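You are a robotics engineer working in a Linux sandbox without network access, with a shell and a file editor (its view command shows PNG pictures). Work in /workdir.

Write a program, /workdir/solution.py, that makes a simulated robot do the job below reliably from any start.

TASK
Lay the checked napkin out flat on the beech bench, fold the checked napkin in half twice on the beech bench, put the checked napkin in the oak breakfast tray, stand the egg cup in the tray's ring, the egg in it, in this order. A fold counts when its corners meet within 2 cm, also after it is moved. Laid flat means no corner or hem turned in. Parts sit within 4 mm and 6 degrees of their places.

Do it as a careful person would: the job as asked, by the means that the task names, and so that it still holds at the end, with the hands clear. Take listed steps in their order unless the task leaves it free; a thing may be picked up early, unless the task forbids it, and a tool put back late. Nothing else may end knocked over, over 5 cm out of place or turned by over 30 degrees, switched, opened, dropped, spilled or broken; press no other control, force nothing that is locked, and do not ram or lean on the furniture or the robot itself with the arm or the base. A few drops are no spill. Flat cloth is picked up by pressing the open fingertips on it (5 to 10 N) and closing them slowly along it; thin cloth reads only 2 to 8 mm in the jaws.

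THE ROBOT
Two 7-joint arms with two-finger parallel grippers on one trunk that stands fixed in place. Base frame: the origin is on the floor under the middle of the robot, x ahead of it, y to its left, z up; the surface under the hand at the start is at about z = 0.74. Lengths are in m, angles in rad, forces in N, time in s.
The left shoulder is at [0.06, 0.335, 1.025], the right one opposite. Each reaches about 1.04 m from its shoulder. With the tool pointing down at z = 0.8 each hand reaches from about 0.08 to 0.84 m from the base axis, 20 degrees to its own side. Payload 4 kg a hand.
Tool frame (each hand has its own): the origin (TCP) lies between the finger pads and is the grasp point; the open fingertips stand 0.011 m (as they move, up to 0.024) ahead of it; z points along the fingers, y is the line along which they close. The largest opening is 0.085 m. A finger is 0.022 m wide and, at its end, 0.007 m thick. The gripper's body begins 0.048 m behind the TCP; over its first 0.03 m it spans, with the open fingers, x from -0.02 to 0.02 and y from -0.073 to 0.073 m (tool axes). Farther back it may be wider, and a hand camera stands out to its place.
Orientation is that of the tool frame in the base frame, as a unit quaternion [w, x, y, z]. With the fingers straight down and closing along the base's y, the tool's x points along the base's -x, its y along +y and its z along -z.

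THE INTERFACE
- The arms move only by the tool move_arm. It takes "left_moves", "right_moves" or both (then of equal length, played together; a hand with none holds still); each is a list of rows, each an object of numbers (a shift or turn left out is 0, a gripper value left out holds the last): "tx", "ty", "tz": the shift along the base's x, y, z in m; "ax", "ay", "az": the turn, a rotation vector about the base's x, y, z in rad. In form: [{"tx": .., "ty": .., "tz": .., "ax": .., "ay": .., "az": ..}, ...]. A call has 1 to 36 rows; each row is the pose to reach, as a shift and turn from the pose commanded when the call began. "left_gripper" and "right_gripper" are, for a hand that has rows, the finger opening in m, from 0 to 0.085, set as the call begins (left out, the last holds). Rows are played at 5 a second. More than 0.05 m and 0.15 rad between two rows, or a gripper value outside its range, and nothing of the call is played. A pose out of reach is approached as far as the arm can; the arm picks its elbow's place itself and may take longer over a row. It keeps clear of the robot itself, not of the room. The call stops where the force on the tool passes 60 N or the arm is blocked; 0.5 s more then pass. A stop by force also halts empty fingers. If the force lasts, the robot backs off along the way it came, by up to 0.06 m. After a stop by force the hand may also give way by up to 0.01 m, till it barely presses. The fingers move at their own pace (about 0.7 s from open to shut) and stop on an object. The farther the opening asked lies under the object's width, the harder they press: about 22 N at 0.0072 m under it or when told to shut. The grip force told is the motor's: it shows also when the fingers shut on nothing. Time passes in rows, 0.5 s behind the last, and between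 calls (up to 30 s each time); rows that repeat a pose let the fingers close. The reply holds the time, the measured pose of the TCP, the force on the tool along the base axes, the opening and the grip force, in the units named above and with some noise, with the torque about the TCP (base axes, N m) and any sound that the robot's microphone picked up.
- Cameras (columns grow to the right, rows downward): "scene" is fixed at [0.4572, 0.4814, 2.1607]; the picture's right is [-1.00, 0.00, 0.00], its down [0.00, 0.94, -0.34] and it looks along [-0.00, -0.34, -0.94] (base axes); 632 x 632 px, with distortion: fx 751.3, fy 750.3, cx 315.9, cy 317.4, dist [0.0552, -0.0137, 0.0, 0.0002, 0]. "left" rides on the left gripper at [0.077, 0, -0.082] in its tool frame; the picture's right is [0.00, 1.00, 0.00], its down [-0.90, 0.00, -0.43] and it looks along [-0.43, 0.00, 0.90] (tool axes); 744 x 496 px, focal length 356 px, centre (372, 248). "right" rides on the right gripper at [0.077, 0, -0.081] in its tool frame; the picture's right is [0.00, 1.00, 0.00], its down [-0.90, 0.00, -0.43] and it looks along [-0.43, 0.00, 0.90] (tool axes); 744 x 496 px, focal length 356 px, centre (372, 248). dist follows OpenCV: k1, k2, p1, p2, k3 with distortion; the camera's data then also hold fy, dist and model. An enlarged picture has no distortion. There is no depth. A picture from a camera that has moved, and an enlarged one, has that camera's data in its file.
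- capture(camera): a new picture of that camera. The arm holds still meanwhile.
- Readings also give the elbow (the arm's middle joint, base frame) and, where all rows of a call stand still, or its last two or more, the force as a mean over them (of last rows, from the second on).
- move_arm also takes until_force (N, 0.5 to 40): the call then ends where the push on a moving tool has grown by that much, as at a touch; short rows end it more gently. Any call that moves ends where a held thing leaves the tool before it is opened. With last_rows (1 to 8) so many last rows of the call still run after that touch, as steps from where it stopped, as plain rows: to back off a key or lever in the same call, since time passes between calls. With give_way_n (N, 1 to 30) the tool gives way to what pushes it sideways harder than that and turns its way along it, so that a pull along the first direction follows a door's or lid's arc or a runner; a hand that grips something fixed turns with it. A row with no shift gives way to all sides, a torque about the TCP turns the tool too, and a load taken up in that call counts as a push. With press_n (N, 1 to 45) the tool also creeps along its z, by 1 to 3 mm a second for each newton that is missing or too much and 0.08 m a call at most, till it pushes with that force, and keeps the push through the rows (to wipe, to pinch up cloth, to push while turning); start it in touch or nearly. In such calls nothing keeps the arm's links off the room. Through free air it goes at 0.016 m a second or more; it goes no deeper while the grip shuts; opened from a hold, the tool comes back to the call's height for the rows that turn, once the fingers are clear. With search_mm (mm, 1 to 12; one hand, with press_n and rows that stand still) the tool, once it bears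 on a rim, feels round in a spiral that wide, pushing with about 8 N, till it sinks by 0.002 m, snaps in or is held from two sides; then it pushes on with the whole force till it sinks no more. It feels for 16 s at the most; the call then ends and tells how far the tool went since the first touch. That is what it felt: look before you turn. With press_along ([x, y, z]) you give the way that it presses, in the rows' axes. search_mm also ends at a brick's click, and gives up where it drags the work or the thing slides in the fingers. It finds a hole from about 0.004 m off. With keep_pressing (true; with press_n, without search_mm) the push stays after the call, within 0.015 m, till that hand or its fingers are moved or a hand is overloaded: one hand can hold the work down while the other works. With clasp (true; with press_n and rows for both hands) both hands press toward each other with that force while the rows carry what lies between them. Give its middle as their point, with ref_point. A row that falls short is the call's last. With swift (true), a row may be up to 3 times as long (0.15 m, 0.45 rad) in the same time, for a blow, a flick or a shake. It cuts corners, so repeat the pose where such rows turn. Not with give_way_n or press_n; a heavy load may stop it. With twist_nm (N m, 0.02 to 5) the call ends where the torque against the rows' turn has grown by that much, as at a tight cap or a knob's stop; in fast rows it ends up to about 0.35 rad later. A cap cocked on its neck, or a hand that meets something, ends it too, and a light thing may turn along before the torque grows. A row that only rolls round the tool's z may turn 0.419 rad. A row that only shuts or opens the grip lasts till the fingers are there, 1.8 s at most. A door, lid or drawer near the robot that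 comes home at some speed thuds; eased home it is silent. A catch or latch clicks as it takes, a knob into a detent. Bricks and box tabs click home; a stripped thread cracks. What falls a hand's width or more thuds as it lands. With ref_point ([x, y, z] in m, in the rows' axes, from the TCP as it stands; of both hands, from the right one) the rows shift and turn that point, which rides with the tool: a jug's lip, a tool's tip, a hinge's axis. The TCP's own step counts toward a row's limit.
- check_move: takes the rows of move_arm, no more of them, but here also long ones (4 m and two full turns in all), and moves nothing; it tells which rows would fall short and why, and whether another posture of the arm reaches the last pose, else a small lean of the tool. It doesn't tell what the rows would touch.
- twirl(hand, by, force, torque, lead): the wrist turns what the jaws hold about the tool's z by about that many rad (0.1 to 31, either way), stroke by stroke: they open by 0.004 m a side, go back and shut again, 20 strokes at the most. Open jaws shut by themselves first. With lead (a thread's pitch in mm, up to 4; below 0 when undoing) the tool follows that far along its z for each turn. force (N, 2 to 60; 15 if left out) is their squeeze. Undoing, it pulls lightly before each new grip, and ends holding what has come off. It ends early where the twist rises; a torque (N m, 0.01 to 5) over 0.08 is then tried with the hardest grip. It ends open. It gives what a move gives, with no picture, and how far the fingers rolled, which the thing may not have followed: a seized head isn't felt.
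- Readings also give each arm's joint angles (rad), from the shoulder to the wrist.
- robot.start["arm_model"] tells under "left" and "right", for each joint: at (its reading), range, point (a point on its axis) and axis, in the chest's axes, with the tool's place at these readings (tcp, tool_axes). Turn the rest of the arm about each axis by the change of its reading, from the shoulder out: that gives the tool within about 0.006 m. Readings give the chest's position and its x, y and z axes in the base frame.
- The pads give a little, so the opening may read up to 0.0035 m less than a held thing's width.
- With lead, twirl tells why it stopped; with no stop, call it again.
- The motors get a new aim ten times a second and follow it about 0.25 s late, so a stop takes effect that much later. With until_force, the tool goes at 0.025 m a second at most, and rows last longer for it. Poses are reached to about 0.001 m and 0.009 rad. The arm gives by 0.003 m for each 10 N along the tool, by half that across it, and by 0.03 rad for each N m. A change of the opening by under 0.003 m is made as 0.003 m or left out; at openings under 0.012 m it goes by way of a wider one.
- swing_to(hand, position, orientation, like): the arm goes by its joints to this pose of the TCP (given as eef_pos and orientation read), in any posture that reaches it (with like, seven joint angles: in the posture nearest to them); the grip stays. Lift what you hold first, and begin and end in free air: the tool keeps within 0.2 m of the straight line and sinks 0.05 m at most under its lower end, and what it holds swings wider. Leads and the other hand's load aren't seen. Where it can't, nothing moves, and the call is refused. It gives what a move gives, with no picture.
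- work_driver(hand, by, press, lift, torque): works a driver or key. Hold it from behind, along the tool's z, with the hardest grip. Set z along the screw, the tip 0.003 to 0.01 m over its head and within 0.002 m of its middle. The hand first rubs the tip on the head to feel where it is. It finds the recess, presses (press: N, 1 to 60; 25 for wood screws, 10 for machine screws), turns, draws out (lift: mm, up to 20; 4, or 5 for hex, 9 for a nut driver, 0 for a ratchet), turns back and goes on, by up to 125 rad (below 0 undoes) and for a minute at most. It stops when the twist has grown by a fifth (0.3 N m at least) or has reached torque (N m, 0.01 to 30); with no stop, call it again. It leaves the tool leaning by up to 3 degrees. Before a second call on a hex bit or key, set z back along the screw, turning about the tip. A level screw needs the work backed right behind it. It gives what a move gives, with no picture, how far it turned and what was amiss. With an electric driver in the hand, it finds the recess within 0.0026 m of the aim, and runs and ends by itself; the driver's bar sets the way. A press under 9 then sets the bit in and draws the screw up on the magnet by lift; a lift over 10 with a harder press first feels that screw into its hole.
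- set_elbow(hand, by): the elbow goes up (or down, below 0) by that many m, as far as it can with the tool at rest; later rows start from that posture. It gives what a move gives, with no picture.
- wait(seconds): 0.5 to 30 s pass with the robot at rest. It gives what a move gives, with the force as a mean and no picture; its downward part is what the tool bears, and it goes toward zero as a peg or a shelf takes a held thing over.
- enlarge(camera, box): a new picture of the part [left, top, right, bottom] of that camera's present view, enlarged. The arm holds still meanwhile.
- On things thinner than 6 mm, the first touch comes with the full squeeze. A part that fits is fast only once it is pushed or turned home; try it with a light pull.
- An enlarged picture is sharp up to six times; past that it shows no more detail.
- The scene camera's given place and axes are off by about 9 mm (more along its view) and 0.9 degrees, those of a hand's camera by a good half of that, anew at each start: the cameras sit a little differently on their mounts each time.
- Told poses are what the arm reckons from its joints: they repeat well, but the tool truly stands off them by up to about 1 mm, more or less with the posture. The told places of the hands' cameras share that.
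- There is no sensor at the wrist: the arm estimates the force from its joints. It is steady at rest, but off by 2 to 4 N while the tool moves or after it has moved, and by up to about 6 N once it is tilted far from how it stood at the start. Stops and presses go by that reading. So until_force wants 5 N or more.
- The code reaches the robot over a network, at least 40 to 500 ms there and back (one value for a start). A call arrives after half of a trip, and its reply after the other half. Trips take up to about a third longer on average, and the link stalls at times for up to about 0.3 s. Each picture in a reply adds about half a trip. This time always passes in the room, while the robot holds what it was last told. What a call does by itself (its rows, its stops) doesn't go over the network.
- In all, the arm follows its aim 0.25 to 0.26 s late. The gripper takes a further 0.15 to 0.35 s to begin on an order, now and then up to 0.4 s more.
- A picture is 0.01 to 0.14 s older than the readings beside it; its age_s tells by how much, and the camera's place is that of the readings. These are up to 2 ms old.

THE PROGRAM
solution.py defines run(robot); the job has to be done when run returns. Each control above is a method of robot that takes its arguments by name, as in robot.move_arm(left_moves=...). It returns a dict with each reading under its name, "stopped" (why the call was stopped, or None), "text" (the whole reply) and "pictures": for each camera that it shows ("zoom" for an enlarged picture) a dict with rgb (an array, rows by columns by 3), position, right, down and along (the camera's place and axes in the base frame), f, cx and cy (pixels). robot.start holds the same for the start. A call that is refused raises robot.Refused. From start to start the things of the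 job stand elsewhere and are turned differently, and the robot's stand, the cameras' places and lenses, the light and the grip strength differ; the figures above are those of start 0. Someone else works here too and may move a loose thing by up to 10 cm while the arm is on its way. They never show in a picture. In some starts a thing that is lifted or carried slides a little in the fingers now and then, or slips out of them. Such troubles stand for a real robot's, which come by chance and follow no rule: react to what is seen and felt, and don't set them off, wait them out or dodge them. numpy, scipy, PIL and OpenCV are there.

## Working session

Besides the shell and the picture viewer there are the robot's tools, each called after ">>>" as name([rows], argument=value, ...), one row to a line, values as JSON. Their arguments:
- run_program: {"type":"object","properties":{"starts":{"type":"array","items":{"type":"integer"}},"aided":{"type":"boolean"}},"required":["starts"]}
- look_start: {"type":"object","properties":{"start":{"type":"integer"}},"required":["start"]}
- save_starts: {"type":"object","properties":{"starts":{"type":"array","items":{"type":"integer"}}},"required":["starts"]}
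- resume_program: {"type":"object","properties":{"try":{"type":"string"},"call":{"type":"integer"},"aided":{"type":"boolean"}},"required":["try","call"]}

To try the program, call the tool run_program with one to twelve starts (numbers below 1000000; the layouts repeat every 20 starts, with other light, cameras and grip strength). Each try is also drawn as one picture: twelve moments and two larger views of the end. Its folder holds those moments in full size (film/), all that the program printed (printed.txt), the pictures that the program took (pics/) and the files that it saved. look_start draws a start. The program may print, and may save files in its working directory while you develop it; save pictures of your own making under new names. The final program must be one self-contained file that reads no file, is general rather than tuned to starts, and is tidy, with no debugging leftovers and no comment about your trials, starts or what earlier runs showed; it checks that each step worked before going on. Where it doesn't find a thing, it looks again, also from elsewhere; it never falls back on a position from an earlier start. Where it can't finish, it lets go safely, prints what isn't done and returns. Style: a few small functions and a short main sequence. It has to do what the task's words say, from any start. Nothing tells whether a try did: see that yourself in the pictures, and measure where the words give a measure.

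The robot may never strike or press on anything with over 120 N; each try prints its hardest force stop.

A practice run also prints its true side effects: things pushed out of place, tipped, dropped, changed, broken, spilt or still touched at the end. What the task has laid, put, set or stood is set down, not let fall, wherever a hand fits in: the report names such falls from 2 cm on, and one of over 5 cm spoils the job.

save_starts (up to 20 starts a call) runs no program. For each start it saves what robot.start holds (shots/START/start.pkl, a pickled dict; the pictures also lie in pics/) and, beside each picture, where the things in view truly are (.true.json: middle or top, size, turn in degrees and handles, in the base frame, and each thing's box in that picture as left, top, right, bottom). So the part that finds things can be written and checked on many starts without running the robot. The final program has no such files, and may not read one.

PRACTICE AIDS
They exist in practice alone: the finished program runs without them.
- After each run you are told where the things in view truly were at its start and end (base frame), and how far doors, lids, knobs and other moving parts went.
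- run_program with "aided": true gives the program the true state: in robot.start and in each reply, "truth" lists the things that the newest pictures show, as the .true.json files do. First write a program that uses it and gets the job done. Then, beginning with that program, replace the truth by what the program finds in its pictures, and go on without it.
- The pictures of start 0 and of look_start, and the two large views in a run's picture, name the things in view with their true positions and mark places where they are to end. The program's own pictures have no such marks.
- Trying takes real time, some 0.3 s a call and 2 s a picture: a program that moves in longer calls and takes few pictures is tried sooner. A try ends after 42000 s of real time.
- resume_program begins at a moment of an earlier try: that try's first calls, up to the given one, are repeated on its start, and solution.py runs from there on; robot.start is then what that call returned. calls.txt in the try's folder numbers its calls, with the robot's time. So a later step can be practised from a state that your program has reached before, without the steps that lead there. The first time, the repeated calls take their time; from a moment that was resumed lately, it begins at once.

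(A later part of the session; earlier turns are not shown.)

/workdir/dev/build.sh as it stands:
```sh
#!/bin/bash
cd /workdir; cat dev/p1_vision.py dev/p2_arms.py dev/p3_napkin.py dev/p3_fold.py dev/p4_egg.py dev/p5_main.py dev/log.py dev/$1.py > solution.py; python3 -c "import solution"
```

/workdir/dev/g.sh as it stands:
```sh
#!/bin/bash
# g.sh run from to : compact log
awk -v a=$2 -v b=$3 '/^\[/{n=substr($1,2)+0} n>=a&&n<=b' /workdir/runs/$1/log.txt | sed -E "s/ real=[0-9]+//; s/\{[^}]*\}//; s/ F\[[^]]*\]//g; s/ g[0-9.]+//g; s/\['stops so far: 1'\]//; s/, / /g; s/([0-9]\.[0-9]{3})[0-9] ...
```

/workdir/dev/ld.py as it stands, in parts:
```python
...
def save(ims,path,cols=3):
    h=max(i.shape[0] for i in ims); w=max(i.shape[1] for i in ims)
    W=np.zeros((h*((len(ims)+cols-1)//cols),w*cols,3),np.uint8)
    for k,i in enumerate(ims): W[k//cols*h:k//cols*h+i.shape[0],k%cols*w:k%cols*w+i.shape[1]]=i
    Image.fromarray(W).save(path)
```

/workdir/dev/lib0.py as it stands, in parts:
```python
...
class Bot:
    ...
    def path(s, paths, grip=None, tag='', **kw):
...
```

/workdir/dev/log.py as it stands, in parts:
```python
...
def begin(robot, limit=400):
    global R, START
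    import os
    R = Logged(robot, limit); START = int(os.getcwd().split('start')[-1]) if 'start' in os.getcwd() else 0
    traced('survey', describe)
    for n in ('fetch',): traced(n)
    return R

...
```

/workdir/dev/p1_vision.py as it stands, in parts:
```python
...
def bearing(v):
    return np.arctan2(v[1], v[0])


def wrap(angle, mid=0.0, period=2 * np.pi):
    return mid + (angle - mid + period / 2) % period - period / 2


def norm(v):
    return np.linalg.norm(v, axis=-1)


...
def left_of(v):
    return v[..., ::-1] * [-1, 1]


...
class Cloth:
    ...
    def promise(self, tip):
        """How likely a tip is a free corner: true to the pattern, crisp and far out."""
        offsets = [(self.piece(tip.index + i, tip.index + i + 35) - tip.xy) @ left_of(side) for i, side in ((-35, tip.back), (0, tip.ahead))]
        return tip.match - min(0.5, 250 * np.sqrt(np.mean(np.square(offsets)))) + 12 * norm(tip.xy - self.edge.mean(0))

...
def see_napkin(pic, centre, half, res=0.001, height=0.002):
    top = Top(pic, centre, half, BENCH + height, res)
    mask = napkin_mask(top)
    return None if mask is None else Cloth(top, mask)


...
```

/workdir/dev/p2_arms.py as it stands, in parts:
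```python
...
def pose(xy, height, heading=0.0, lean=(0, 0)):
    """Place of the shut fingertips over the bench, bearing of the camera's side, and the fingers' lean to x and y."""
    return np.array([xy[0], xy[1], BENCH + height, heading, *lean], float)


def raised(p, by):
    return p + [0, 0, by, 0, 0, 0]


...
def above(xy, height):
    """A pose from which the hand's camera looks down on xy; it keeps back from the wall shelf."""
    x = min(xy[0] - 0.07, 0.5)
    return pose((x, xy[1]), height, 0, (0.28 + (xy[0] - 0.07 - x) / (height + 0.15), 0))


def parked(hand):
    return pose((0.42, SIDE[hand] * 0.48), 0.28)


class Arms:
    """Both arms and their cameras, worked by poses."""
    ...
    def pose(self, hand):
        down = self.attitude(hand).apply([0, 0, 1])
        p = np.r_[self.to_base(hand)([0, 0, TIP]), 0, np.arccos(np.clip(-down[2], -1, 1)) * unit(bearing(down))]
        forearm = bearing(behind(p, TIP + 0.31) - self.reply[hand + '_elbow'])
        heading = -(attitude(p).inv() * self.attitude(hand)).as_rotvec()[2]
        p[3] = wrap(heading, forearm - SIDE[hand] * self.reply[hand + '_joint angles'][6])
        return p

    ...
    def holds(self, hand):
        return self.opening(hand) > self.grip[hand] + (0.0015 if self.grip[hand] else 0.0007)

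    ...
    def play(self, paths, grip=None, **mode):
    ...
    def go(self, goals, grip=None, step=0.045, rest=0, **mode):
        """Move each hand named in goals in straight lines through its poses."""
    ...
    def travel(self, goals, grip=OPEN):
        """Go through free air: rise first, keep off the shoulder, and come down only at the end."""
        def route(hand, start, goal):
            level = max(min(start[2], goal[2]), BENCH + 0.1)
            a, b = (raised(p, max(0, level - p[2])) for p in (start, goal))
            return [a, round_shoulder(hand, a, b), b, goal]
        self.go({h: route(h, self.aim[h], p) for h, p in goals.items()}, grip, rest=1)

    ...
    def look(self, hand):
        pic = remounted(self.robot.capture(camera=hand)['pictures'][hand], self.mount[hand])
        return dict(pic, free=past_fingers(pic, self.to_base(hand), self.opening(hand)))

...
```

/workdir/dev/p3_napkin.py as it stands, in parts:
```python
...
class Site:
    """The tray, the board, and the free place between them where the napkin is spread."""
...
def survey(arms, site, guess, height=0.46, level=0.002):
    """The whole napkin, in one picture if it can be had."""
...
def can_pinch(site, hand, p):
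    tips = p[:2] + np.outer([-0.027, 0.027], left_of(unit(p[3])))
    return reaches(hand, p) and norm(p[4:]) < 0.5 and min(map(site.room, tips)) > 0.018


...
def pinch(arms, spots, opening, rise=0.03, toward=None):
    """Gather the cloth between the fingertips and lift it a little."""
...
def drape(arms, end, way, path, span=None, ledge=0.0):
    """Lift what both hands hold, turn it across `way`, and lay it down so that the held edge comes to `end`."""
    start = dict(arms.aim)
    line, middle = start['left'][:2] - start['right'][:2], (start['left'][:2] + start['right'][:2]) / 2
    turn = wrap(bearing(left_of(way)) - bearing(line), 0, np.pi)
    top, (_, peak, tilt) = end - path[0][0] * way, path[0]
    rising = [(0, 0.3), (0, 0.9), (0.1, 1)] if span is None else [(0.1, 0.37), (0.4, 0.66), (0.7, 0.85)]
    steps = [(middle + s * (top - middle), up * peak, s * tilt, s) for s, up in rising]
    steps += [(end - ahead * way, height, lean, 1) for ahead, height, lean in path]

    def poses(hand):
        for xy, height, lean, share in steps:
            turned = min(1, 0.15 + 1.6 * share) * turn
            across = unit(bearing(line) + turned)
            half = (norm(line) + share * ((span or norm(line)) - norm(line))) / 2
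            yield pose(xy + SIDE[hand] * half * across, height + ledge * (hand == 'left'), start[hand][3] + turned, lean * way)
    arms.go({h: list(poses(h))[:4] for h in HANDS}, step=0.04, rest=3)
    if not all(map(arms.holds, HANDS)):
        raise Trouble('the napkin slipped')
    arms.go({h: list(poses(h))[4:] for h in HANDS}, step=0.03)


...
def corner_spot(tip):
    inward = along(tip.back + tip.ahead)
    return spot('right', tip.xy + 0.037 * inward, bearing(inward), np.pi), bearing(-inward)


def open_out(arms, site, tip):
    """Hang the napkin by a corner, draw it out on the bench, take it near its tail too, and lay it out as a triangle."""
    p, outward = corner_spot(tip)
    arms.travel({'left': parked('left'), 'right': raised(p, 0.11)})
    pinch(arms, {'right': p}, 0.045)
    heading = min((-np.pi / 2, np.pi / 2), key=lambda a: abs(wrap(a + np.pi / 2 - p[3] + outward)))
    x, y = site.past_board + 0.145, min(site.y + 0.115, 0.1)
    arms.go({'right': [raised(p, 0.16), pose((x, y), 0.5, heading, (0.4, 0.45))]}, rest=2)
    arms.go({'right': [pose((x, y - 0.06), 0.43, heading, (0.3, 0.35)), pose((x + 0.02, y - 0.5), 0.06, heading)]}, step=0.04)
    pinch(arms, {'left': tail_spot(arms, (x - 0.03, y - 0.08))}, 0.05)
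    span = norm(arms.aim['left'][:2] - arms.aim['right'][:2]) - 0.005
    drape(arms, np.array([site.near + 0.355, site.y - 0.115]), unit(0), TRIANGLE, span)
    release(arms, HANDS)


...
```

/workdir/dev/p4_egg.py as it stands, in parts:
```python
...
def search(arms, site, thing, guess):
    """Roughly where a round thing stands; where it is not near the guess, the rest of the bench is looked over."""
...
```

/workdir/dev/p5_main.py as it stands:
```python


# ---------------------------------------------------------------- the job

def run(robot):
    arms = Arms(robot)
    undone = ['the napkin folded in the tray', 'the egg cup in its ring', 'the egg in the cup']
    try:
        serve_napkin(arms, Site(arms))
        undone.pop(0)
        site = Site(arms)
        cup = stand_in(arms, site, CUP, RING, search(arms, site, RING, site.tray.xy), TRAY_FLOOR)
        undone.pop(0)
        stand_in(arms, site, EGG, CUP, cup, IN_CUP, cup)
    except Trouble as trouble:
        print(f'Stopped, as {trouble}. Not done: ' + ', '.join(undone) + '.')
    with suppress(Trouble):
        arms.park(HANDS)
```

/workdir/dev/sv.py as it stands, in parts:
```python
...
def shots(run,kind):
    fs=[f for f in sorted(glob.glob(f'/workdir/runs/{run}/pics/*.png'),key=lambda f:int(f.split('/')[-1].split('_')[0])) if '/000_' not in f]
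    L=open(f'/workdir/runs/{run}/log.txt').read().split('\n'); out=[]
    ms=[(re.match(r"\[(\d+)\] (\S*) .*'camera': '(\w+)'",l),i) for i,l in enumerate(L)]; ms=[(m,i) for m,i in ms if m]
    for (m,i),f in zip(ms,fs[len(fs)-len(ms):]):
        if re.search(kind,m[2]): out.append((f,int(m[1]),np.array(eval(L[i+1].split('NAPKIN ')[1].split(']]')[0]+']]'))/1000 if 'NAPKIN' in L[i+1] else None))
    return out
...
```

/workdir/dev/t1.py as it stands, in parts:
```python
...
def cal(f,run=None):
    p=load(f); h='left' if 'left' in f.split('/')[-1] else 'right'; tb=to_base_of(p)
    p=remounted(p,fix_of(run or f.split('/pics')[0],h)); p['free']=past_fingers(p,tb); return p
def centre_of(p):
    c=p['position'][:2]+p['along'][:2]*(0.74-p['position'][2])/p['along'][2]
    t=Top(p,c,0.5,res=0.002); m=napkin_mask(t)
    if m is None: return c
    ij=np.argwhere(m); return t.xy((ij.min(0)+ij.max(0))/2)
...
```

View /tmp/a.png

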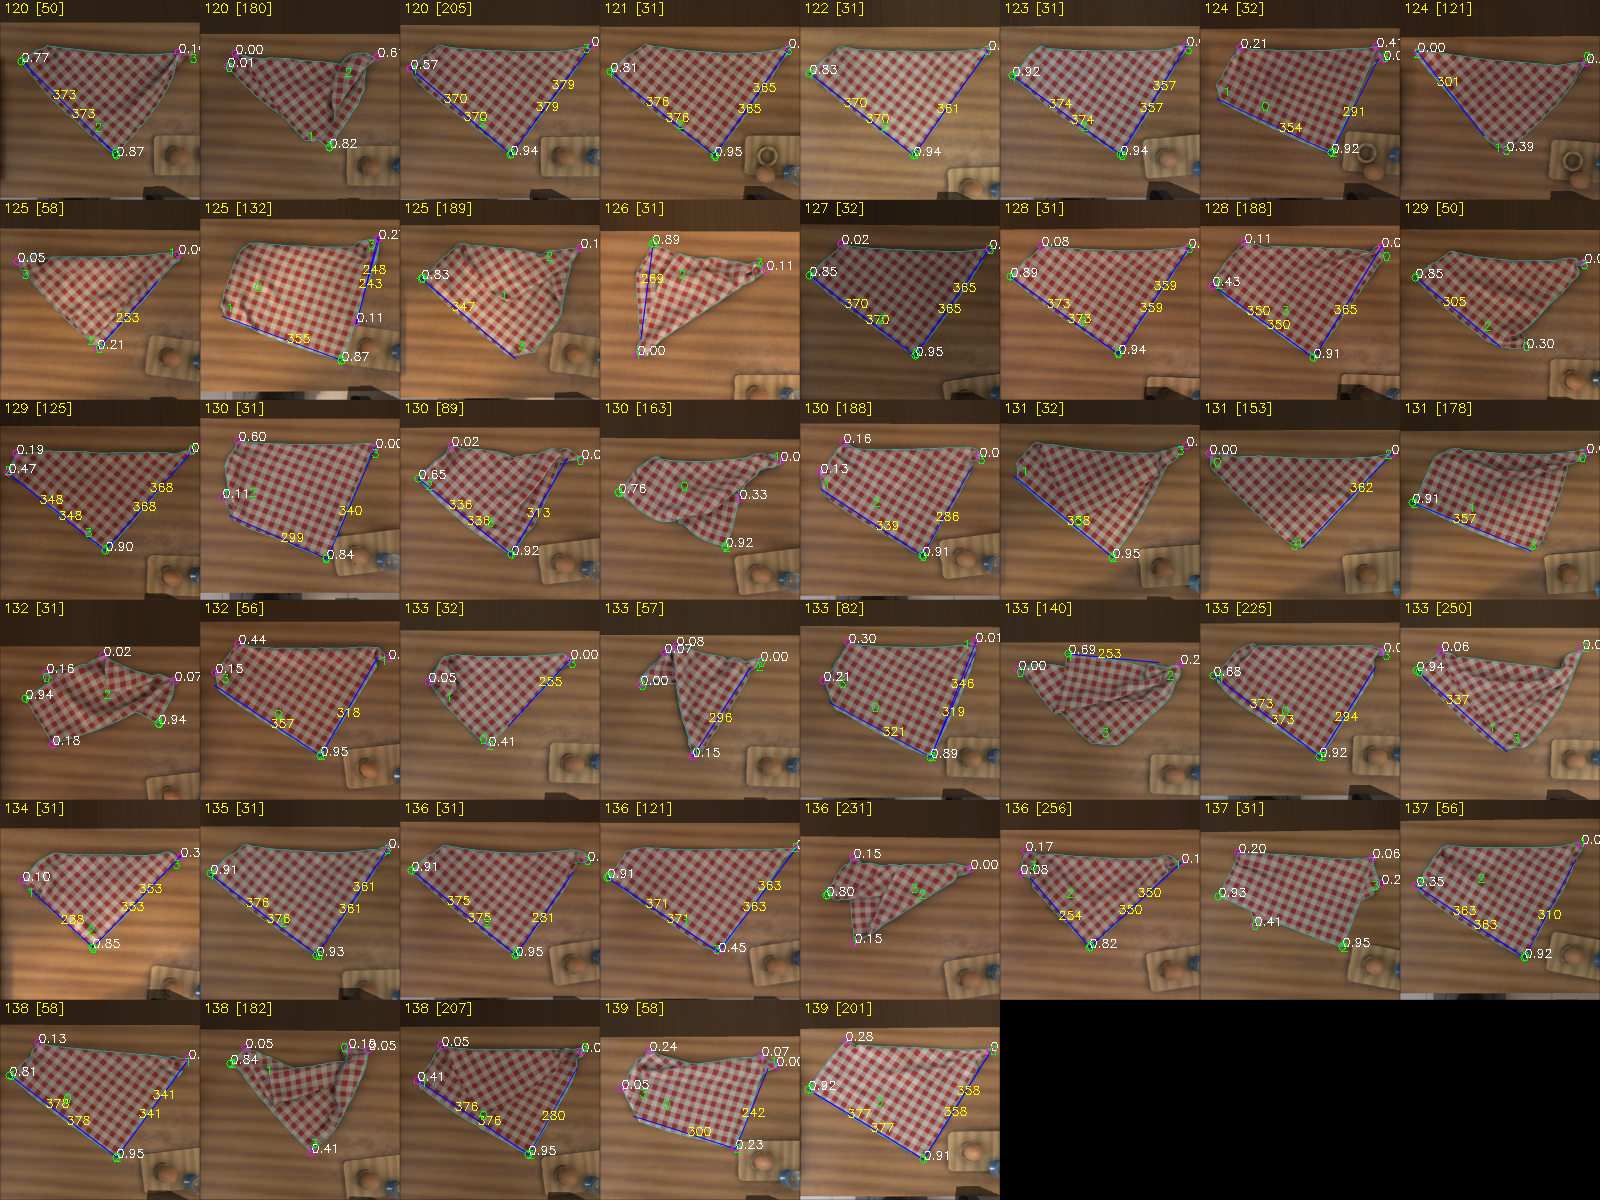

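```bash
cd /workdir; cat dev/t9.py | head -40; python3 dev/t9.py 207_start128 207_start132 207_start134 207_start135 207_start136 207_start137 207_start138 2>&1 | cut -c1-200; dev/g.sh 207_start136 68 90 170
```

```text
import sys,re; sys.path.insert(0,'/workdir/dev')
from sv import *
mm=lambda v: str((np.array(v)*1000).round().astype(int).tolist()).replace(', ',' ')
for run in sys.argv[1:]:
    L=open(f'/workdir/runs/{run}/log.txt').read().split('\n'); P=open(f'/workdir/runs/{run}/printed.txt').read()
    def K(i): 
        while 'NAPKIN' not in L[i]: i+=1
        return np.array(eval(L[i].split('NAPKIN ')[1].split(']]')[0]+']]'))
    for i,l in enumerate(L):
        if 'see_strip>look_at>look' in l: k0=K(i); top=np.argsort(-k0[:,1])[:2]; top=top[np.argsort(k0[top,2])]; bot=[j for j in range(4) if j not in top]
        if 'fold_again>near_view>look' in l and 'fold_again>travel' in L[i-2] and 'fold_again>travel' in L[i-4]:
            k=K(i); b=k[bot].mean(0); e=[j for j in range(i,len(L)) if 'carry>stroke_off>go' in L[j]]; ke=K(e[0]) if e else k*0
            s=[j for j in range(i,len(L)) if 'carry>pinch>shut' in L[j]]
            print(run,'rim',(k0[top[1]]-k0[top[0]])[:2],'bot',(k[bot[0]]-k[bot[1]])[:2],'outer',(b-k[top[0]])[:2].round(),'inner',(b-k[top[1]])[:2].round(),'max',norm(k[:,None]-k).max().round(),'| tray',norm(ke[:,None]-ke).max().round(),re.findall(r'(?:jut|pred|lap) (-?\d+)',P)[:3],[re.search(r' o([\d.]+)',L[j])[1] for j in s[2:3]])
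207_start128 rim [-3  1] bot [-3 -3] outer [ 2. -0.] inner [4. 8.] max 10.0 | tray 43.0 ['17', '6', '10'] ['0.0027']
207_start128 rim [-3 -3] bot [-3  8] outer [-2. 10.] inner [0. 9.] max 19.0 | tray 11.0 ['17', '6', '10'] ['0.0033']
207_start132 rim [ 0 -5] bot [-2  0] outer [ 6. 10.] inner [6. 9.] max 12.0 | tray 8.0 ['6', '16', '-4'] ['0.0036']
207_start134 rim [-31  15] bot [-1  4] outer [-24.  -2.] inner [ 2. 10.] max 34.0 | tray 32.0 ['17', '6', '11'] ['0.0027']
207_start135 rim [-3  0] bot [-1 -3] outer [ 2. 12.] inner [ 4. 14.] max 17.0 | tray 9.0 ['20', '-1', '14'] ['0.0032']
207_start136 rim [-5  1] bot [1 1] outer [-2. 14.] inner [ 2. 20.] max 21.0 | tray 0.0 ['18', '-3', '22'] []
207_start136 rim [-4  1] bot [ 2 -4] outer [3. 7.] inner [ 3. 14.] max 16.0 | tray 0.0 ['18', '-3', '22'] []
207_start137 rim [ 3 -8] bot [ 0 -3] outer [2. 8.] inner [ 1. 10.] max 14.0 | tray 12.0 ['9', '-2', '8'] ['0.0029']
207_start138 rim [-3  8] bot [ 1 -3] outer [ -0. -16.] inner [ 0. -6.] max 20.0 | tray 37.0 ['18', '16', '1'] ['0.0027']
[68] pinch>lift>go t=141.6   l [0.520 0.195 0.791] o0.002 q7 0.59 | r [0.534 -0.149 0.790] o0.002 q7 0.899
      NAPKIN [[370 -169 741] [351 204 741] [687 217 741] [702 -159 741]] 0.9 0.782
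[69] fold_once>drape>go t=145.2   l [0.352 0.256 1.000] o0.002 q7 1.031 | r [0.351 -0.087 0.978] o0.002 q7 0.681
      NAPKIN [[359 -91 783] [342 275 805] [342 282 805] [369 -92 782]] 0.08 0.991
[70] fold_once>drape>go t=148.9   l [0.631 0.257 0.790] o0.002 q7 1.229 | r [0.629 -0.088 0.768] o0.002 q7 1.093
      NAPKIN [[452 -99 744] [449 268 763] [454 267 758] [451 -101 741]] 0.49 0.781
[71] fold_once>release>still t=150.2   l [0.631 0.257 0.791] o0.040 q7 1.229 | r [0.629 -0.088 0.769] o0.040 q7 1.091
      NAPKIN [[452 -99 744] [450 268 762] [455 267 758] [451 -101 741]] 0.49 0.765
[72] release>lift>go t=151.4   l [0.630 0.256 0.84] o0.040 q7 1.237 | r [0.629 -0.089 0.818] o0.040 q7 1.087
      NAPKIN [[452 -99 744] [450 268 763] [455 267 758] [451 -101 741]] 0.49 0.765
[73] look_at>travel>go t=155.8   l [0.466 0.052 1.063] o0.085 q7 -0.955 | r [0.419 -0.479 1.044] o0.085 q7 0.386
      NAPKIN [[452 -99 744] [450 268 763] [455 267 758] [451 -101 741]] 0.49 0.765
[74] see_strip>look_at>look t=155.8   
      NAPKIN [[452 -99 744] [450 268 763] [455 267 758] [451 -101 741]] 0.49 0.765
[75] fold_again>travel>go t=159.1   l [0.432 0.249 0.844] o0.085 q7 -0.572 | r [0.453 -0.101 0.873] o0.085 q7 -0.677
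      NAPKIN [[452 -99 744] [450 268 763] [455 267 758] [451 -101 741]] 0.49 0.765
[76] serve_napkin>fold_again>look t=159.1   
      NAPKIN [[452 -99 744] [450 268 763] [455 267 758] [451 -101 741]] 0.49 0.765
[77] fold_again>near_view>look t=159.1   
      NAPKIN [[452 -99 744] [450 268 763] [455 267 758] [451 -101 741]] 0.49 0.765
[78] clamp_end>travel>go t=162.5   l [0.482 0.303 0.831] o0.04 q7 0.393 | r [0.419 -0.480 1.044] o0.04 q7 0.389
      NAPKIN [[452 -99 744] [450 268 763] [455 267 758] [451 -101 741]] 0.49 0.765
[79] fold_again>clamp_end>go t=164.8   l [0.482 0.267 0.782] o0.04 q7 0.405 | r [0.419 -0.480 1.044] o0.04 q7 0.387
      NAPKIN [[452 -99 744] [450 265 763] [455 264 759] [451 -101 741]] 0.49 0.766
[80] fold_again>clamp_end>go t=166.0   l [0.482 0.267 0.785] o0.002 q7 0.401 | r [0.419 -0.480 1.044] o0.04 q7 0.387
      NAPKIN [[452 -99 744] [451 254 778] [457 255 777] [451 -101 741]] 0.48 0.781
[81] fold_again>roll_over>go t=171.6   l [0.483 -0.084 0.791] o0.002 q7 -0.983 | r [0.419 -0.480 1.044] o0.04 q7 0.387
      NAPKIN [[453 -102 742] [452 -86 775] [458 -82 778] [452 -102 741]] 0.25 0.778
[82] roll_over>near_view>look t=171.6   
      NAPKIN [[453 -102 742] [452 -86 775] [458 -82 778] [452 -102 741]] 0.25 0.778
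[83] fold_again>roll_over>go t=172.8   l [0.482 -0.097 0.791] o0.002 q7 -0.986 | r [0.419 -0.480 1.044] o0.04 q7 0.387
      NAPKIN [[453 -102 743] [452 -99 774] [458 -95 777] [452 -102 741]] 0.24 0.777
[84] roll_over>stroke_off>still t=174.1   l [0.483 -0.098 0.791] o0.012 q7 -0.984 | r [0.419 -0.480 1.044] o0.04 q7 0.387
      NAPKIN [[453 -101 742] [455 -104 774] [458 -101 775] [452 -102 741]] 0.25 0.775
[85] roll_over>stroke_off>go t=176.1   l [0.482 -0.142 0.841] o0.012 q7 -0.979 | r [0.419 -0.480 1.044] o0.04 q7 0.387
      NAPKIN [[453 -101 742] [451 -122 741] [454 -116 743] [452 -102 741]] 0.26 0.758
[86] fold_again>travel>go t=180.5   l [0.420 0.479 1.044] o0.085 q7 0.387 | r [0.419 -0.480 1.044] o0.04 q7 0.387
      NAPKIN [[453 -101 742] [451 -122 741] [454 -116 743] [452 -102 741]] 0.26 0.758
[87] fold_again>travel>go t=184.6   l [0.420 0.48 1.045] o0.085 q7 0.387 | r [0.452 -0.100 0.874] o0.085 q7 -0.688
      NAPKIN [[453 -101 742] [451 -122 741] [454 -116 743] [452 -102 741]] 0.26 0.758
[88] fold_again>near_view>look t=184.6   
      NAPKIN [[453 -101 742] [451 -122 741] [454 -116 743] [452 -102 741]] 0.26 0.758
[89] set_down>park>still t=185.5   l [0.420 0.48 1.044] o0.085 q7 0.387 | r [0.452 -0.101 0.874] o0.085 q7 -0.688
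      NAPKIN [[453 -101 742] [451 -122 741] [454 -116 743] [452 -102 741]] 0.26 0.758
[90] park>lift>go t=186.7   l [0.420 0.48 1.094] o0.085 q7 0.389 | r [0.452 -0.101 0.874] o0.085 q7 -0.688
      NAPKIN [[453 -101 742] [451 -122 741] [454 -116 743] [452 -102 741]] 0.26 0.758
```

```bash
cd /workdir; dev/g.sh 207_start128 119 129 400 | sed -E 's/\| r .*//; s/t=[0-9.]+ +//' | paste - - | cut -c1-200; dev/g.sh 207_start138 116 126 400 | sed -E 's/\| r .*//; s/t=[0-9.]+ +//' | paste - - | cut -c1-200; dev/g.sh 207_start135 96 106 400 | sed -E 's/\| r .*//; s/t=[0-9.]+ +//' | paste - - | cut -c1-200
python3 - <<'EOF'
import sys; sys.path.insert(0,'dev')
sys.argv=['x']
from sv import *
ims=[]
for run,ns in (('207_start128',(97,113,129)),('207_start138',(94,110,126)),('207_start134',(81,97,113)),('207_start135',(74,90,106))):
    for f,n,K in shots(run,'survey|see_strip'):
        if n in ns:
            p=cal(f); c=see_napkin(p,centre_of(p),0.22 if n==ns[0] else 0.14,height=0.008); t=c.top
            im=cv2.resize(t.rgb[::-1,::-1],(330,330),interpolation=cv2.INTER_CUBIC); im=np.clip(im*1.5,0,255).astype(np.uint8); cv2.putText(im,f'{run[-3:]} {n}',(3,12),0,0.45,(255,255,0),1)
            ims.append(im)
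ims=[ims[i+3*j] for i in range(3) for j in range(4)]
save(ims,'/tmp/a.png',4)
EOF
```

```text
[119] carry>pinch>go l [0.438 0.068 0.767] o0.032 q7 -0.642 	      NAPKIN [[347 -108 742] [345 -114 742] [346 -106 744] [350 -105 741]] 0.27 0.753
[120] pinch>shut>still l [0.438 0.068 0.765] o0.032 q7 -0.639 	      NAPKIN [[347 -108 742] [345 -114 742] [346 -106 744] [350 -105 741]] 0.27 0.753
[121] carry>pinch>shut l [0.438 0.066 0.765] o0.021 q7 -0.637 	      NAPKIN [[347 -106 742] [345 -111 742] [346 -104 744] [350 -104 741]] 0.27 0.753
[122] carry>pinch>shut l [0.440 0.068 0.766] o0.013 q7 -0.646 	      NAPKIN [[347 -107 742] [345 -111 743] [334 -85 743] [350 -104 741]] 0.27 0.766
[123] carry>pinch>shut l [0.440 0.067 0.767] o0.002 q7 -0.644 	      NAPKIN [[347 -105 742] [345 -108 743] [328 -73 741] [350 -102 741]] 0.25 0.79
[124] pinch>lift>go l [0.438 0.068 0.774] o0.002 q7 -0.642 	      NAPKIN [[347 -103 742] [345 -107 743] [328 -72 741] [350 -101 741]] 0.25 0.793
[125] put_in_tray>carry>go l [0.442 0.454 0.780] o0.002 q7 0.473 	      NAPKIN [[346 278 749] [342 277 750] [324 316 747] [348 280 747]] 0.26 0.796
[126] carry>stroke_off>still l [0.442 0.453 0.779] o0.015 q7 0.471 	      NAPKIN [[346 278 749] [342 277 750] [324 315 747] [348 280 747]] 0.28 0.773
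[127] carry>stroke_off>go l [0.442 0.475 0.86] o0.015 q7 0.497 	      NAPKIN [[346 278 749] [342 277 750] [324 315 747] [348 280 747]] 0.28 0.764
[128] look_at>travel>go l [0.365 0.368 1.022] o0.085 q7 0.347 	      NAPKIN [[346 278 749] [342 277 750] [324 315 747] [348 280 747]] 0.28 0.764
[129] survey>look_at>look 	      NAPKIN [[346 278 749] [342 277 750] [324 315 747] [348 280 747]] 0.28 0.764
[116] carry>pinch>go l [0.489 -0.026 0.769] o0.031 q7 -0.764 	      NAPKIN [[402 -189 749] [402 -206 741] [401 -203 742] [401 -199 744]] 0.26 0.759
[117] pinch>shut>still l [0.489 -0.028 0.765] o0.032 q7 -0.763 	      NAPKIN [[402 -189 749] [402 -206 741] [401 -203 742] [401 -199 744]] 0.26 0.758
[118] carry>pinch>shut l [0.489 -0.028 0.766] o0.021 q7 -0.77 	      NAPKIN [[403 -186 748] [402 -206 741] [401 -203 741] [401 -197 744]] 0.26 0.758
[119] carry>pinch>shut l [0.490 -0.026 0.766] o0.010 q7 -0.771 	      NAPKIN [[404 -178 750] [402 -203 741] [402 -200 741] [402 -189 745]] 0.25 0.76
[120] carry>pinch>shut l [0.491 -0.025 0.766] o0.002 q7 -0.773 	      NAPKIN [[403 -177 750] [402 -203 741] [401 -200 741] [402 -187 745]] 0.25 0.761
[121] pinch>lift>go l [0.488 -0.025 0.772] o0.002 q7 -0.773 	      NAPKIN [[403 -177 750] [402 -204 741] [402 -200 741] [402 -188 745]] 0.25 0.767
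[122] put_in_tray>carry>go l [0.493 0.355 0.779] o0.002 q7 0.175 	      NAPKIN [[407 197 755] [411 161 747] [411 164 748] [408 189 750]] 0.26 0.769
[123] carry>stroke_off>still l [0.493 0.355 0.779] o0.015 q7 0.173 	      NAPKIN [[407 197 755] [411 161 747] [411 164 748] [408 189 749]] 0.27 0.765
[124] carry>stroke_off>go l [0.493 0.377 0.859] o0.015 q7 0.19 	      NAPKIN [[407 197 755] [411 161 747] [411 164 748] [408 189 749]] 0.27 0.76
[125] look_at>travel>go l [0.415 0.270 1.023] o0.085 q7 -0.237 	      NAPKIN [[407 197 755] [411 161 747] [411 164 748] [408 189 749]] 0.27 0.76
[126] survey>look_at>look 	      NAPKIN [[407 197 755] [411 161 747] [411 164 748] [408 189 749]] 0.27 0.76
[96] carry>pinch>go l [0.446 0.115 0.768] o0.031 q7 -0.084 	      NAPKIN [[351 -51 742] [347 -64 741] [350 -62 743] [352 -48 741]] 0.26 0.756
[97] pinch>shut>still l [0.447 0.115 0.765] o0.031 q7 -0.077 	      NAPKIN [[351 -51 742] [347 -64 741] [350 -62 743] [352 -48 741]] 0.26 0.756
[98] carry>pinch>shut l [0.448 0.114 0.766] o0.021 q7 -0.07 	      NAPKIN [[352 -49 742] [347 -60 741] [350 -59 743] [352 -46 741]] 0.27 0.756
[99] carry>pinch>shut l [0.448 0.115 0.766] o0.011 q7 -0.075 	      NAPKIN [[352 -44 742] [346 -55 741] [349 -52 743] [352 -41 741]] 0.26 0.759
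[100] carry>pinch>shut l [0.448 0.116 0.766] o0.003 q7 -0.084 	      NAPKIN [[351 -44 742] [346 -55 741] [349 -51 743] [352 -41 741]] 0.26 0.758
[101] pinch>lift>go l [0.446 0.116 0.773] o0.003 q7 -0.096 	      NAPKIN [[351 -45 742] [346 -55 741] [349 -52 743] [352 -42 741]] 0.25 0.765
[102] put_in_tray>carry>go l [0.443 0.506 0.778] o0.003 q7 0.969 	      NAPKIN [[361 327 748] [353 326 750] [355 328 751] [361 328 747]] 0.25 0.769
[103] carry>stroke_off>still l [0.444 0.506 0.779] o0.016 q7 0.965 	      NAPKIN [[361 327 748] [353 326 750] [354 328 751] [361 329 747]] 0.26 0.765
[104] carry>stroke_off>go l [0.444 0.528 0.860] o0.016 q7 0.899 	      NAPKIN [[360 327 748] [353 326 750] [354 328 751] [361 329 747]] 0.26 0.76
[105] look_at>travel>go l [0.367 0.421 1.022] o0.085 q7 0.419 	      NAPKIN [[360 327 748] [353 326 750] [354 328 751] [361 329 747]] 0.26 0.76
[106] survey>look_at>look 	      NAPKIN [[360 327 748] [353 326 750] [354 328 751] [361 329 747]] 0.26 0.76
```

View /tmp/a.png

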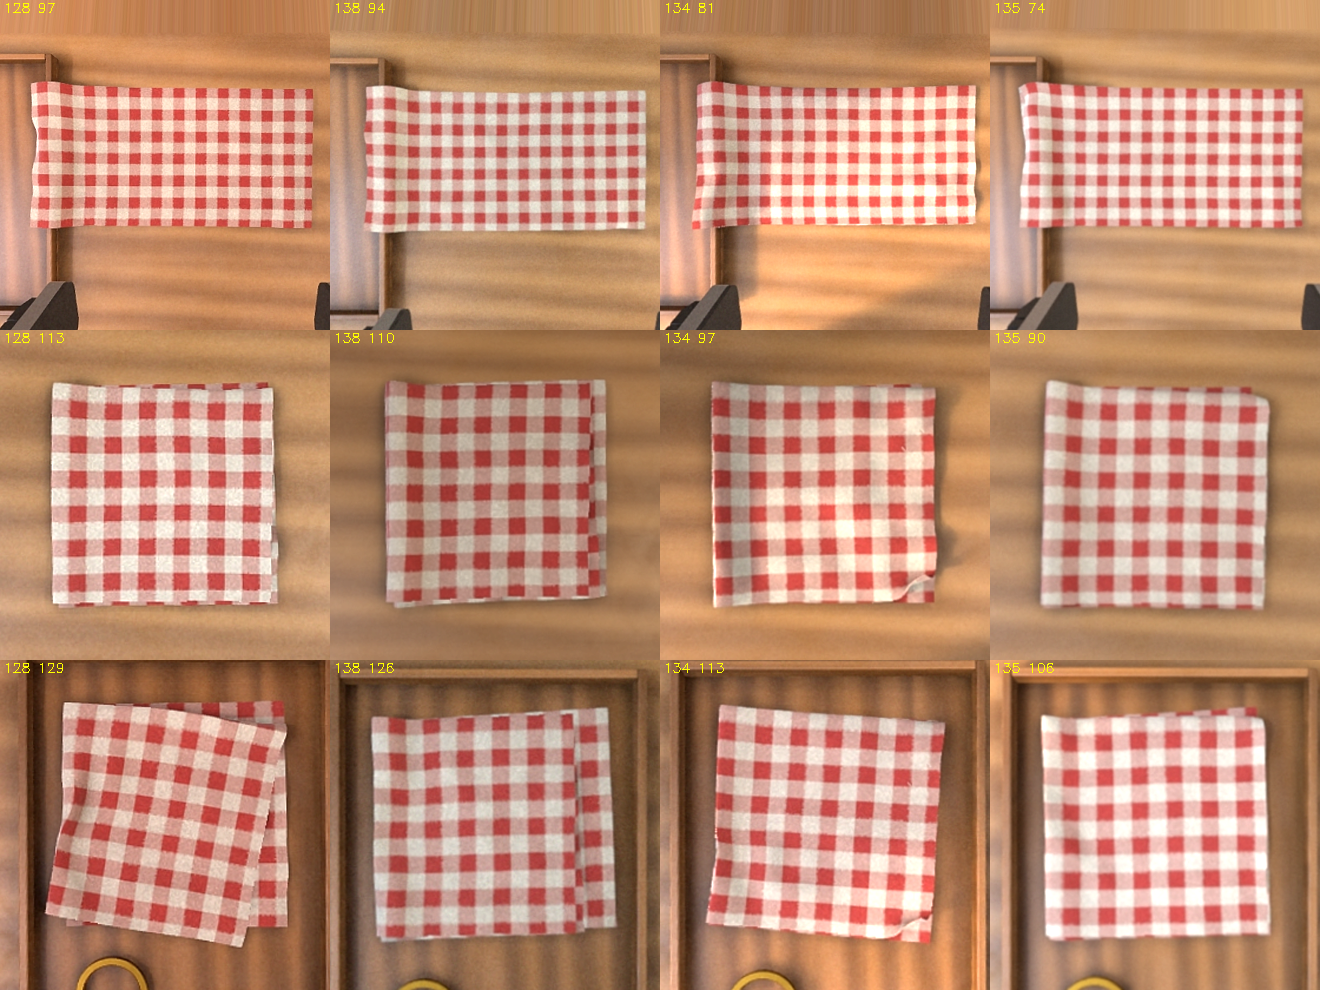

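```bash
cd /workdir; python3 - <<'EOF'
import sys; sys.path.insert(0,'dev')
sys.argv=['x']
from sv import *
import glob
cls=dict(a='120:50 120:205 121:31 122:31 123:31 127:32 128:31 135:31 136:31 136:121 138:58 139:201 133:225 137:56 138:207 128:188 129:125',b='124:32 125:132 130:31 130:89 130:188 131:32 132:56 133:82 139:58 131:178 137:31',c='124:121 125:58 131:153 133:32 134:31 136:256 129:50',d='120:180 125:189 126:31 130:163 132:31 133:57 133:140 133:250 136:231 138:182')
ims=[]
for k,v in cls.items():
    for it in v.split():
        s,n=map(int,it.split(':')); run=('195' if s<128 else '207')+f'_start{s}'
        f,m,K=[x for x in shots(run,'tail_spot') if x[1]<n][-1]
        p=cal(f); c=see_napkin(p,K[:,:2].mean(0)+(0,0.06),0.19); t=c.top
        im=np.clip(cv2.resize(t.rgb[::-1,::-1],(260,260),interpolation=cv2.INTER_AREA)*1.35,0,255).astype(np.uint8)
        P=lambda xy: tuple(int(260*(1-v/0.38)) for v in (xy-t.origin)[::-1])
        for j,q in enumerate(K): cv2.putText(im,str(j),tuple(np.add(P(q[:2]),(-3,4)).tolist()),0,0.4,(0,255,0),1)
        l=[l for l in open(f'runs/{run}/log.txt') if l.startswith(f'[{m+2}]')][0]; xy=np.array(eval(re.search(r' l (\[.*?\])',l)[1]))[:2]
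        cv2.circle(im,P(xy),3,(0,255,255),-1); im=im[55:205].copy(); cv2.putText(im,f'{k} {it}',(2,11),0,0.4,(255,255,0),1)
        ims.append(im)
ims+=[ims[0]*0]*(-len(ims)%6)
cv2.imwrite('/tmp/a.png',np.vstack([np.hstack(ims[i:i+6]) for i in range(0,len(ims),6)])[...,::-1])
EOF
for a in "133 191 193" "136 197 199" "139 24 26" "130 196 198"; do set -- $a; dev/g.sh 207_start$1 $2 $3 400 | grep -v NAPKIN | sed -E 's/stopped in.*measured one/STOP/; s/t=[0-9.]+ +//; s/q7 [-0-9.]+//g'; done
```

```text
[191] open_out>pinch>shut l [0.640 -0.140 0.767] o0.007  | r [0.620 -0.420 0.824] o0.002 
[192] pinch>lift>go stopped in row 3 (left hand): the held thing left the tool; the commanded pose is now the  l [0.639 -0.136 0.789] o0.0  | r [0.620 -0.420 0.824] o0.002 
[193] set_down>park>still l [0.639 -0.136 0.789] o0.0  | r [0.620 -0.420 0.824] o0.039 
[197] open_out>pinch>shut l [0.668 -0.132 0.766] o0.006  | r [0.622 -0.399 0.824] o0.002 
[198] pinch>lift>go stopped in row 3 (left hand): the held thing left the tool; the commanded pose is now the  l [0.666 -0.128 0.785] o0.0  | r [0.622 -0.399 0.823] o0.002 
[199] set_down>park>still l [0.666 -0.128 0.785] o0.0  | r [0.622 -0.399 0.823] o0.04 
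[24] open_out>pinch>shut l [0.588 -0.056 0.765] o0.001  | r [0.638 -0.4 0.824] o0.001 
[25] pinch>lift>go stopped in row 3 (left hand): the held thing left the tool; the commanded pose is now the  l [0.587 -0.052 0.787] o0.000  | r [0.638 -0.4 0.823] o0.001 
[26] set_down>park>still l [0.587 -0.052 0.787] o0.000  | r [0.638 -0.4 0.824] o0.039 
[196] hang_flat>drape>go l [0.775 0.131 1.147] o0.001  | r [0.776 -0.096 1.147] o0.002 
[197] hang_flat>drape>go stopped in row 22 (left hand): the held thing left the tool; the commanded pose is now the l [0.382 0.130 0.784] o0.000  | r [0.381 -0.096 0.784] o0.002 
[198] set_down>park>still l [0.382 0.130 0.784] o0.000  | r [0.381 -0.096 0.784] o0.040 
```

View /tmp/a.png

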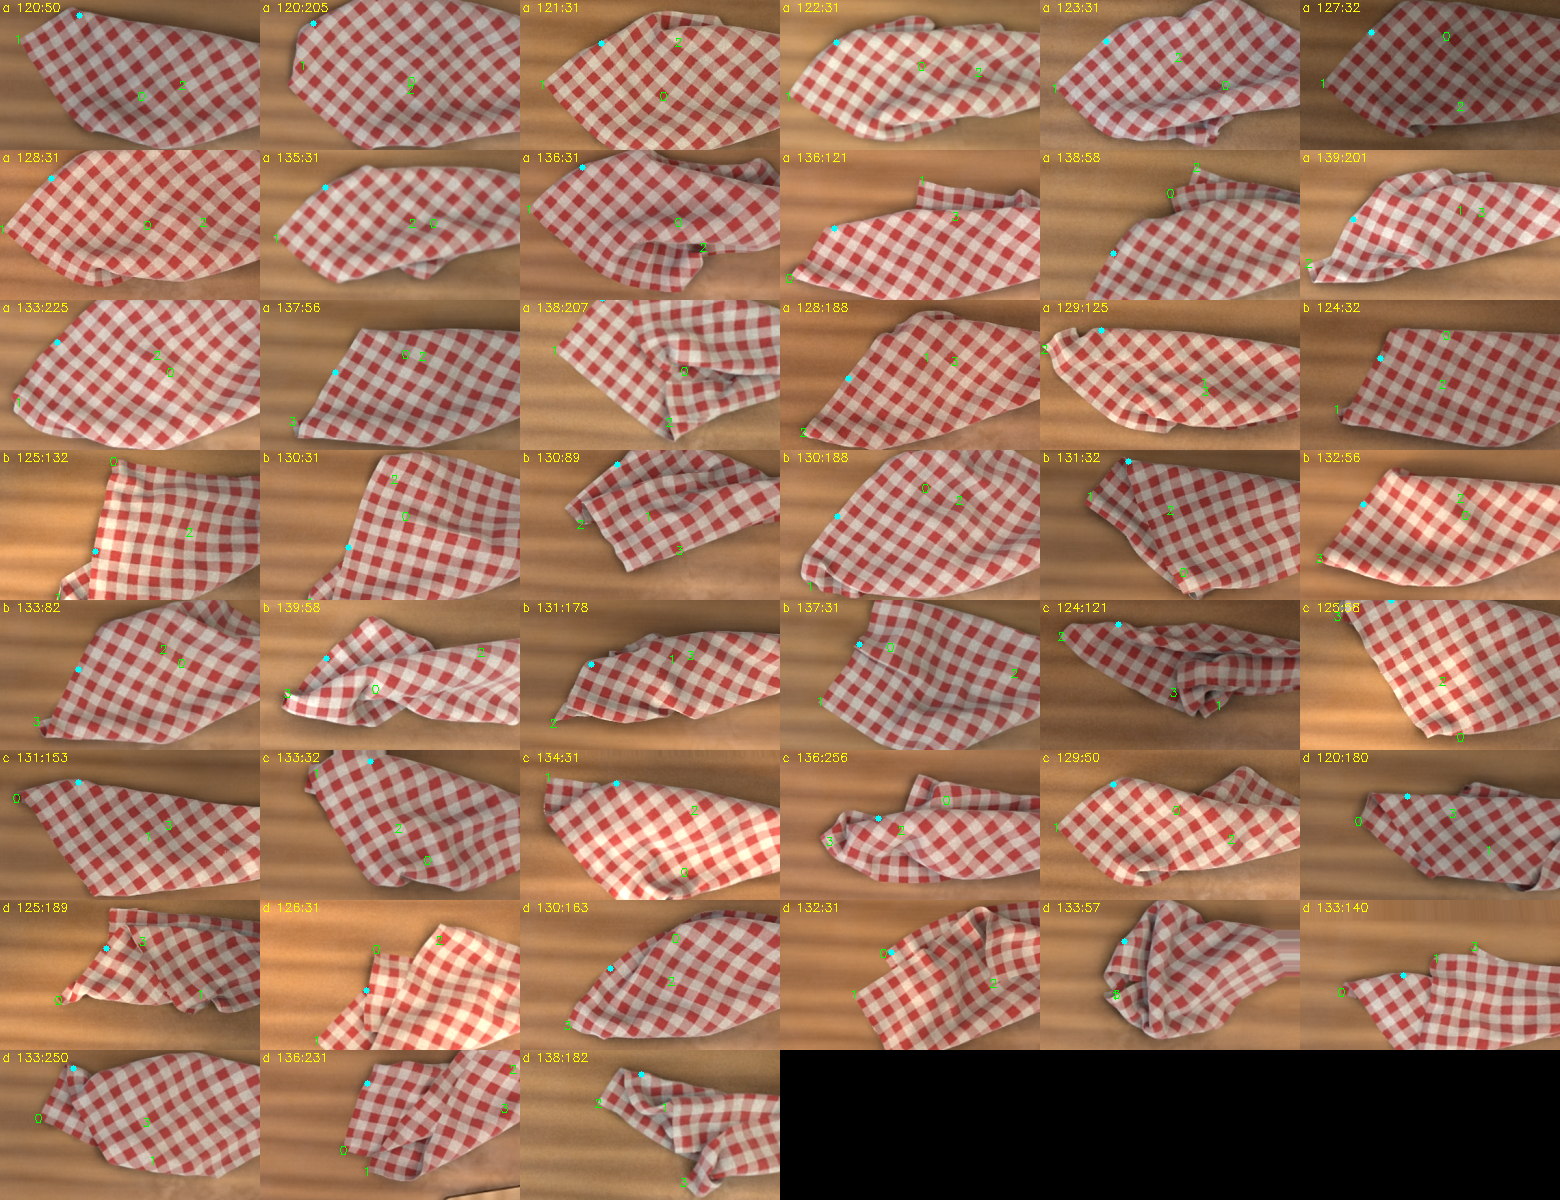

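```bash
cd /workdir; python3 - <<'EOF'
p='dev/p3_napkin.py'; s=open(p).read()
s=s.replace("turn = wrap(bearing(left_of(way)) - bearing(line), 0, np.pi)","turn = wrap(wrap(bearing(way), 0, np.pi) + np.pi / 2 - bearing(line))")
open(p,'w').write(s)
EOF
cat > dev/x47.py <<'EOF'

def tail_view(arms, near):
    arms.travel({'left': above(near, 0.32)})
    return see_napkin(arms.look('left'), near, 0.25)

def run(robot):
    begin(robot, 200); arms = Arms(R); site = Site(arms)
    cloth = survey(arms, site, np.array([0.6, site.y - 0.3]))
    tip = min((t for t in cloth.tips if can_pinch(site, 'right', corner_spot(t)[0])), key=lambda t: 6 * norm(t.xy - (site.near, site.y)) - cloth.promise(t))
    p, outward = corner_spot(tip)
    arms.travel({'left': parked('left'), 'right': raised(p, 0.11)})
    pinch(arms, {'right': p}, 0.045)
    heading = min((-np.pi / 2, np.pi / 2), key=lambda a: abs(wrap(a + np.pi / 2 - p[3] + outward)))
    x, y = site.past_board + 0.145, min(site.y + 0.115, 0.1)
    for twist, shake in ((0, 0), (0, 0), (0.7, 0), (-0.7, 0), (0, 1), (0, 2), (0, 0)):
        arms.go({'left': [parked('left')] * 2, 'right': [raised(arms.aim['right'], 0.12), pose((x, y), 0.5, heading + twist, (0.4, 0.45))]}, rest=2)
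        q = arms.aim['right']
        if shake == 1: arms.play({'right': [raised(q, -0.11 * (i % 2)) for i in range(1, 7)] + [q] * 6}, swift=True)
        if shake == 2: arms.play({'right': [q + [0, 0, 0, 0.41 * a, 0, 0] for a in (1, 2, 1, 0, -1, -2, -1, 0, 1, 0, -1, 0, 0, 0, 0, 0)]}, swift=True)
        arms.go({'right': [pose((x, y - 0.06), 0.43, heading + twist, (0.3, 0.35)), pose((x + 0.02, y - 0.5), 0.06, heading)]}, step=0.04)
        view = tail_view(arms, (x - 0.03, y - 0.08))
        if not arms.holds('right'): break
    print(R.t, heading)
EOF
dev/build.sh x47
```

```text
(no output)
```

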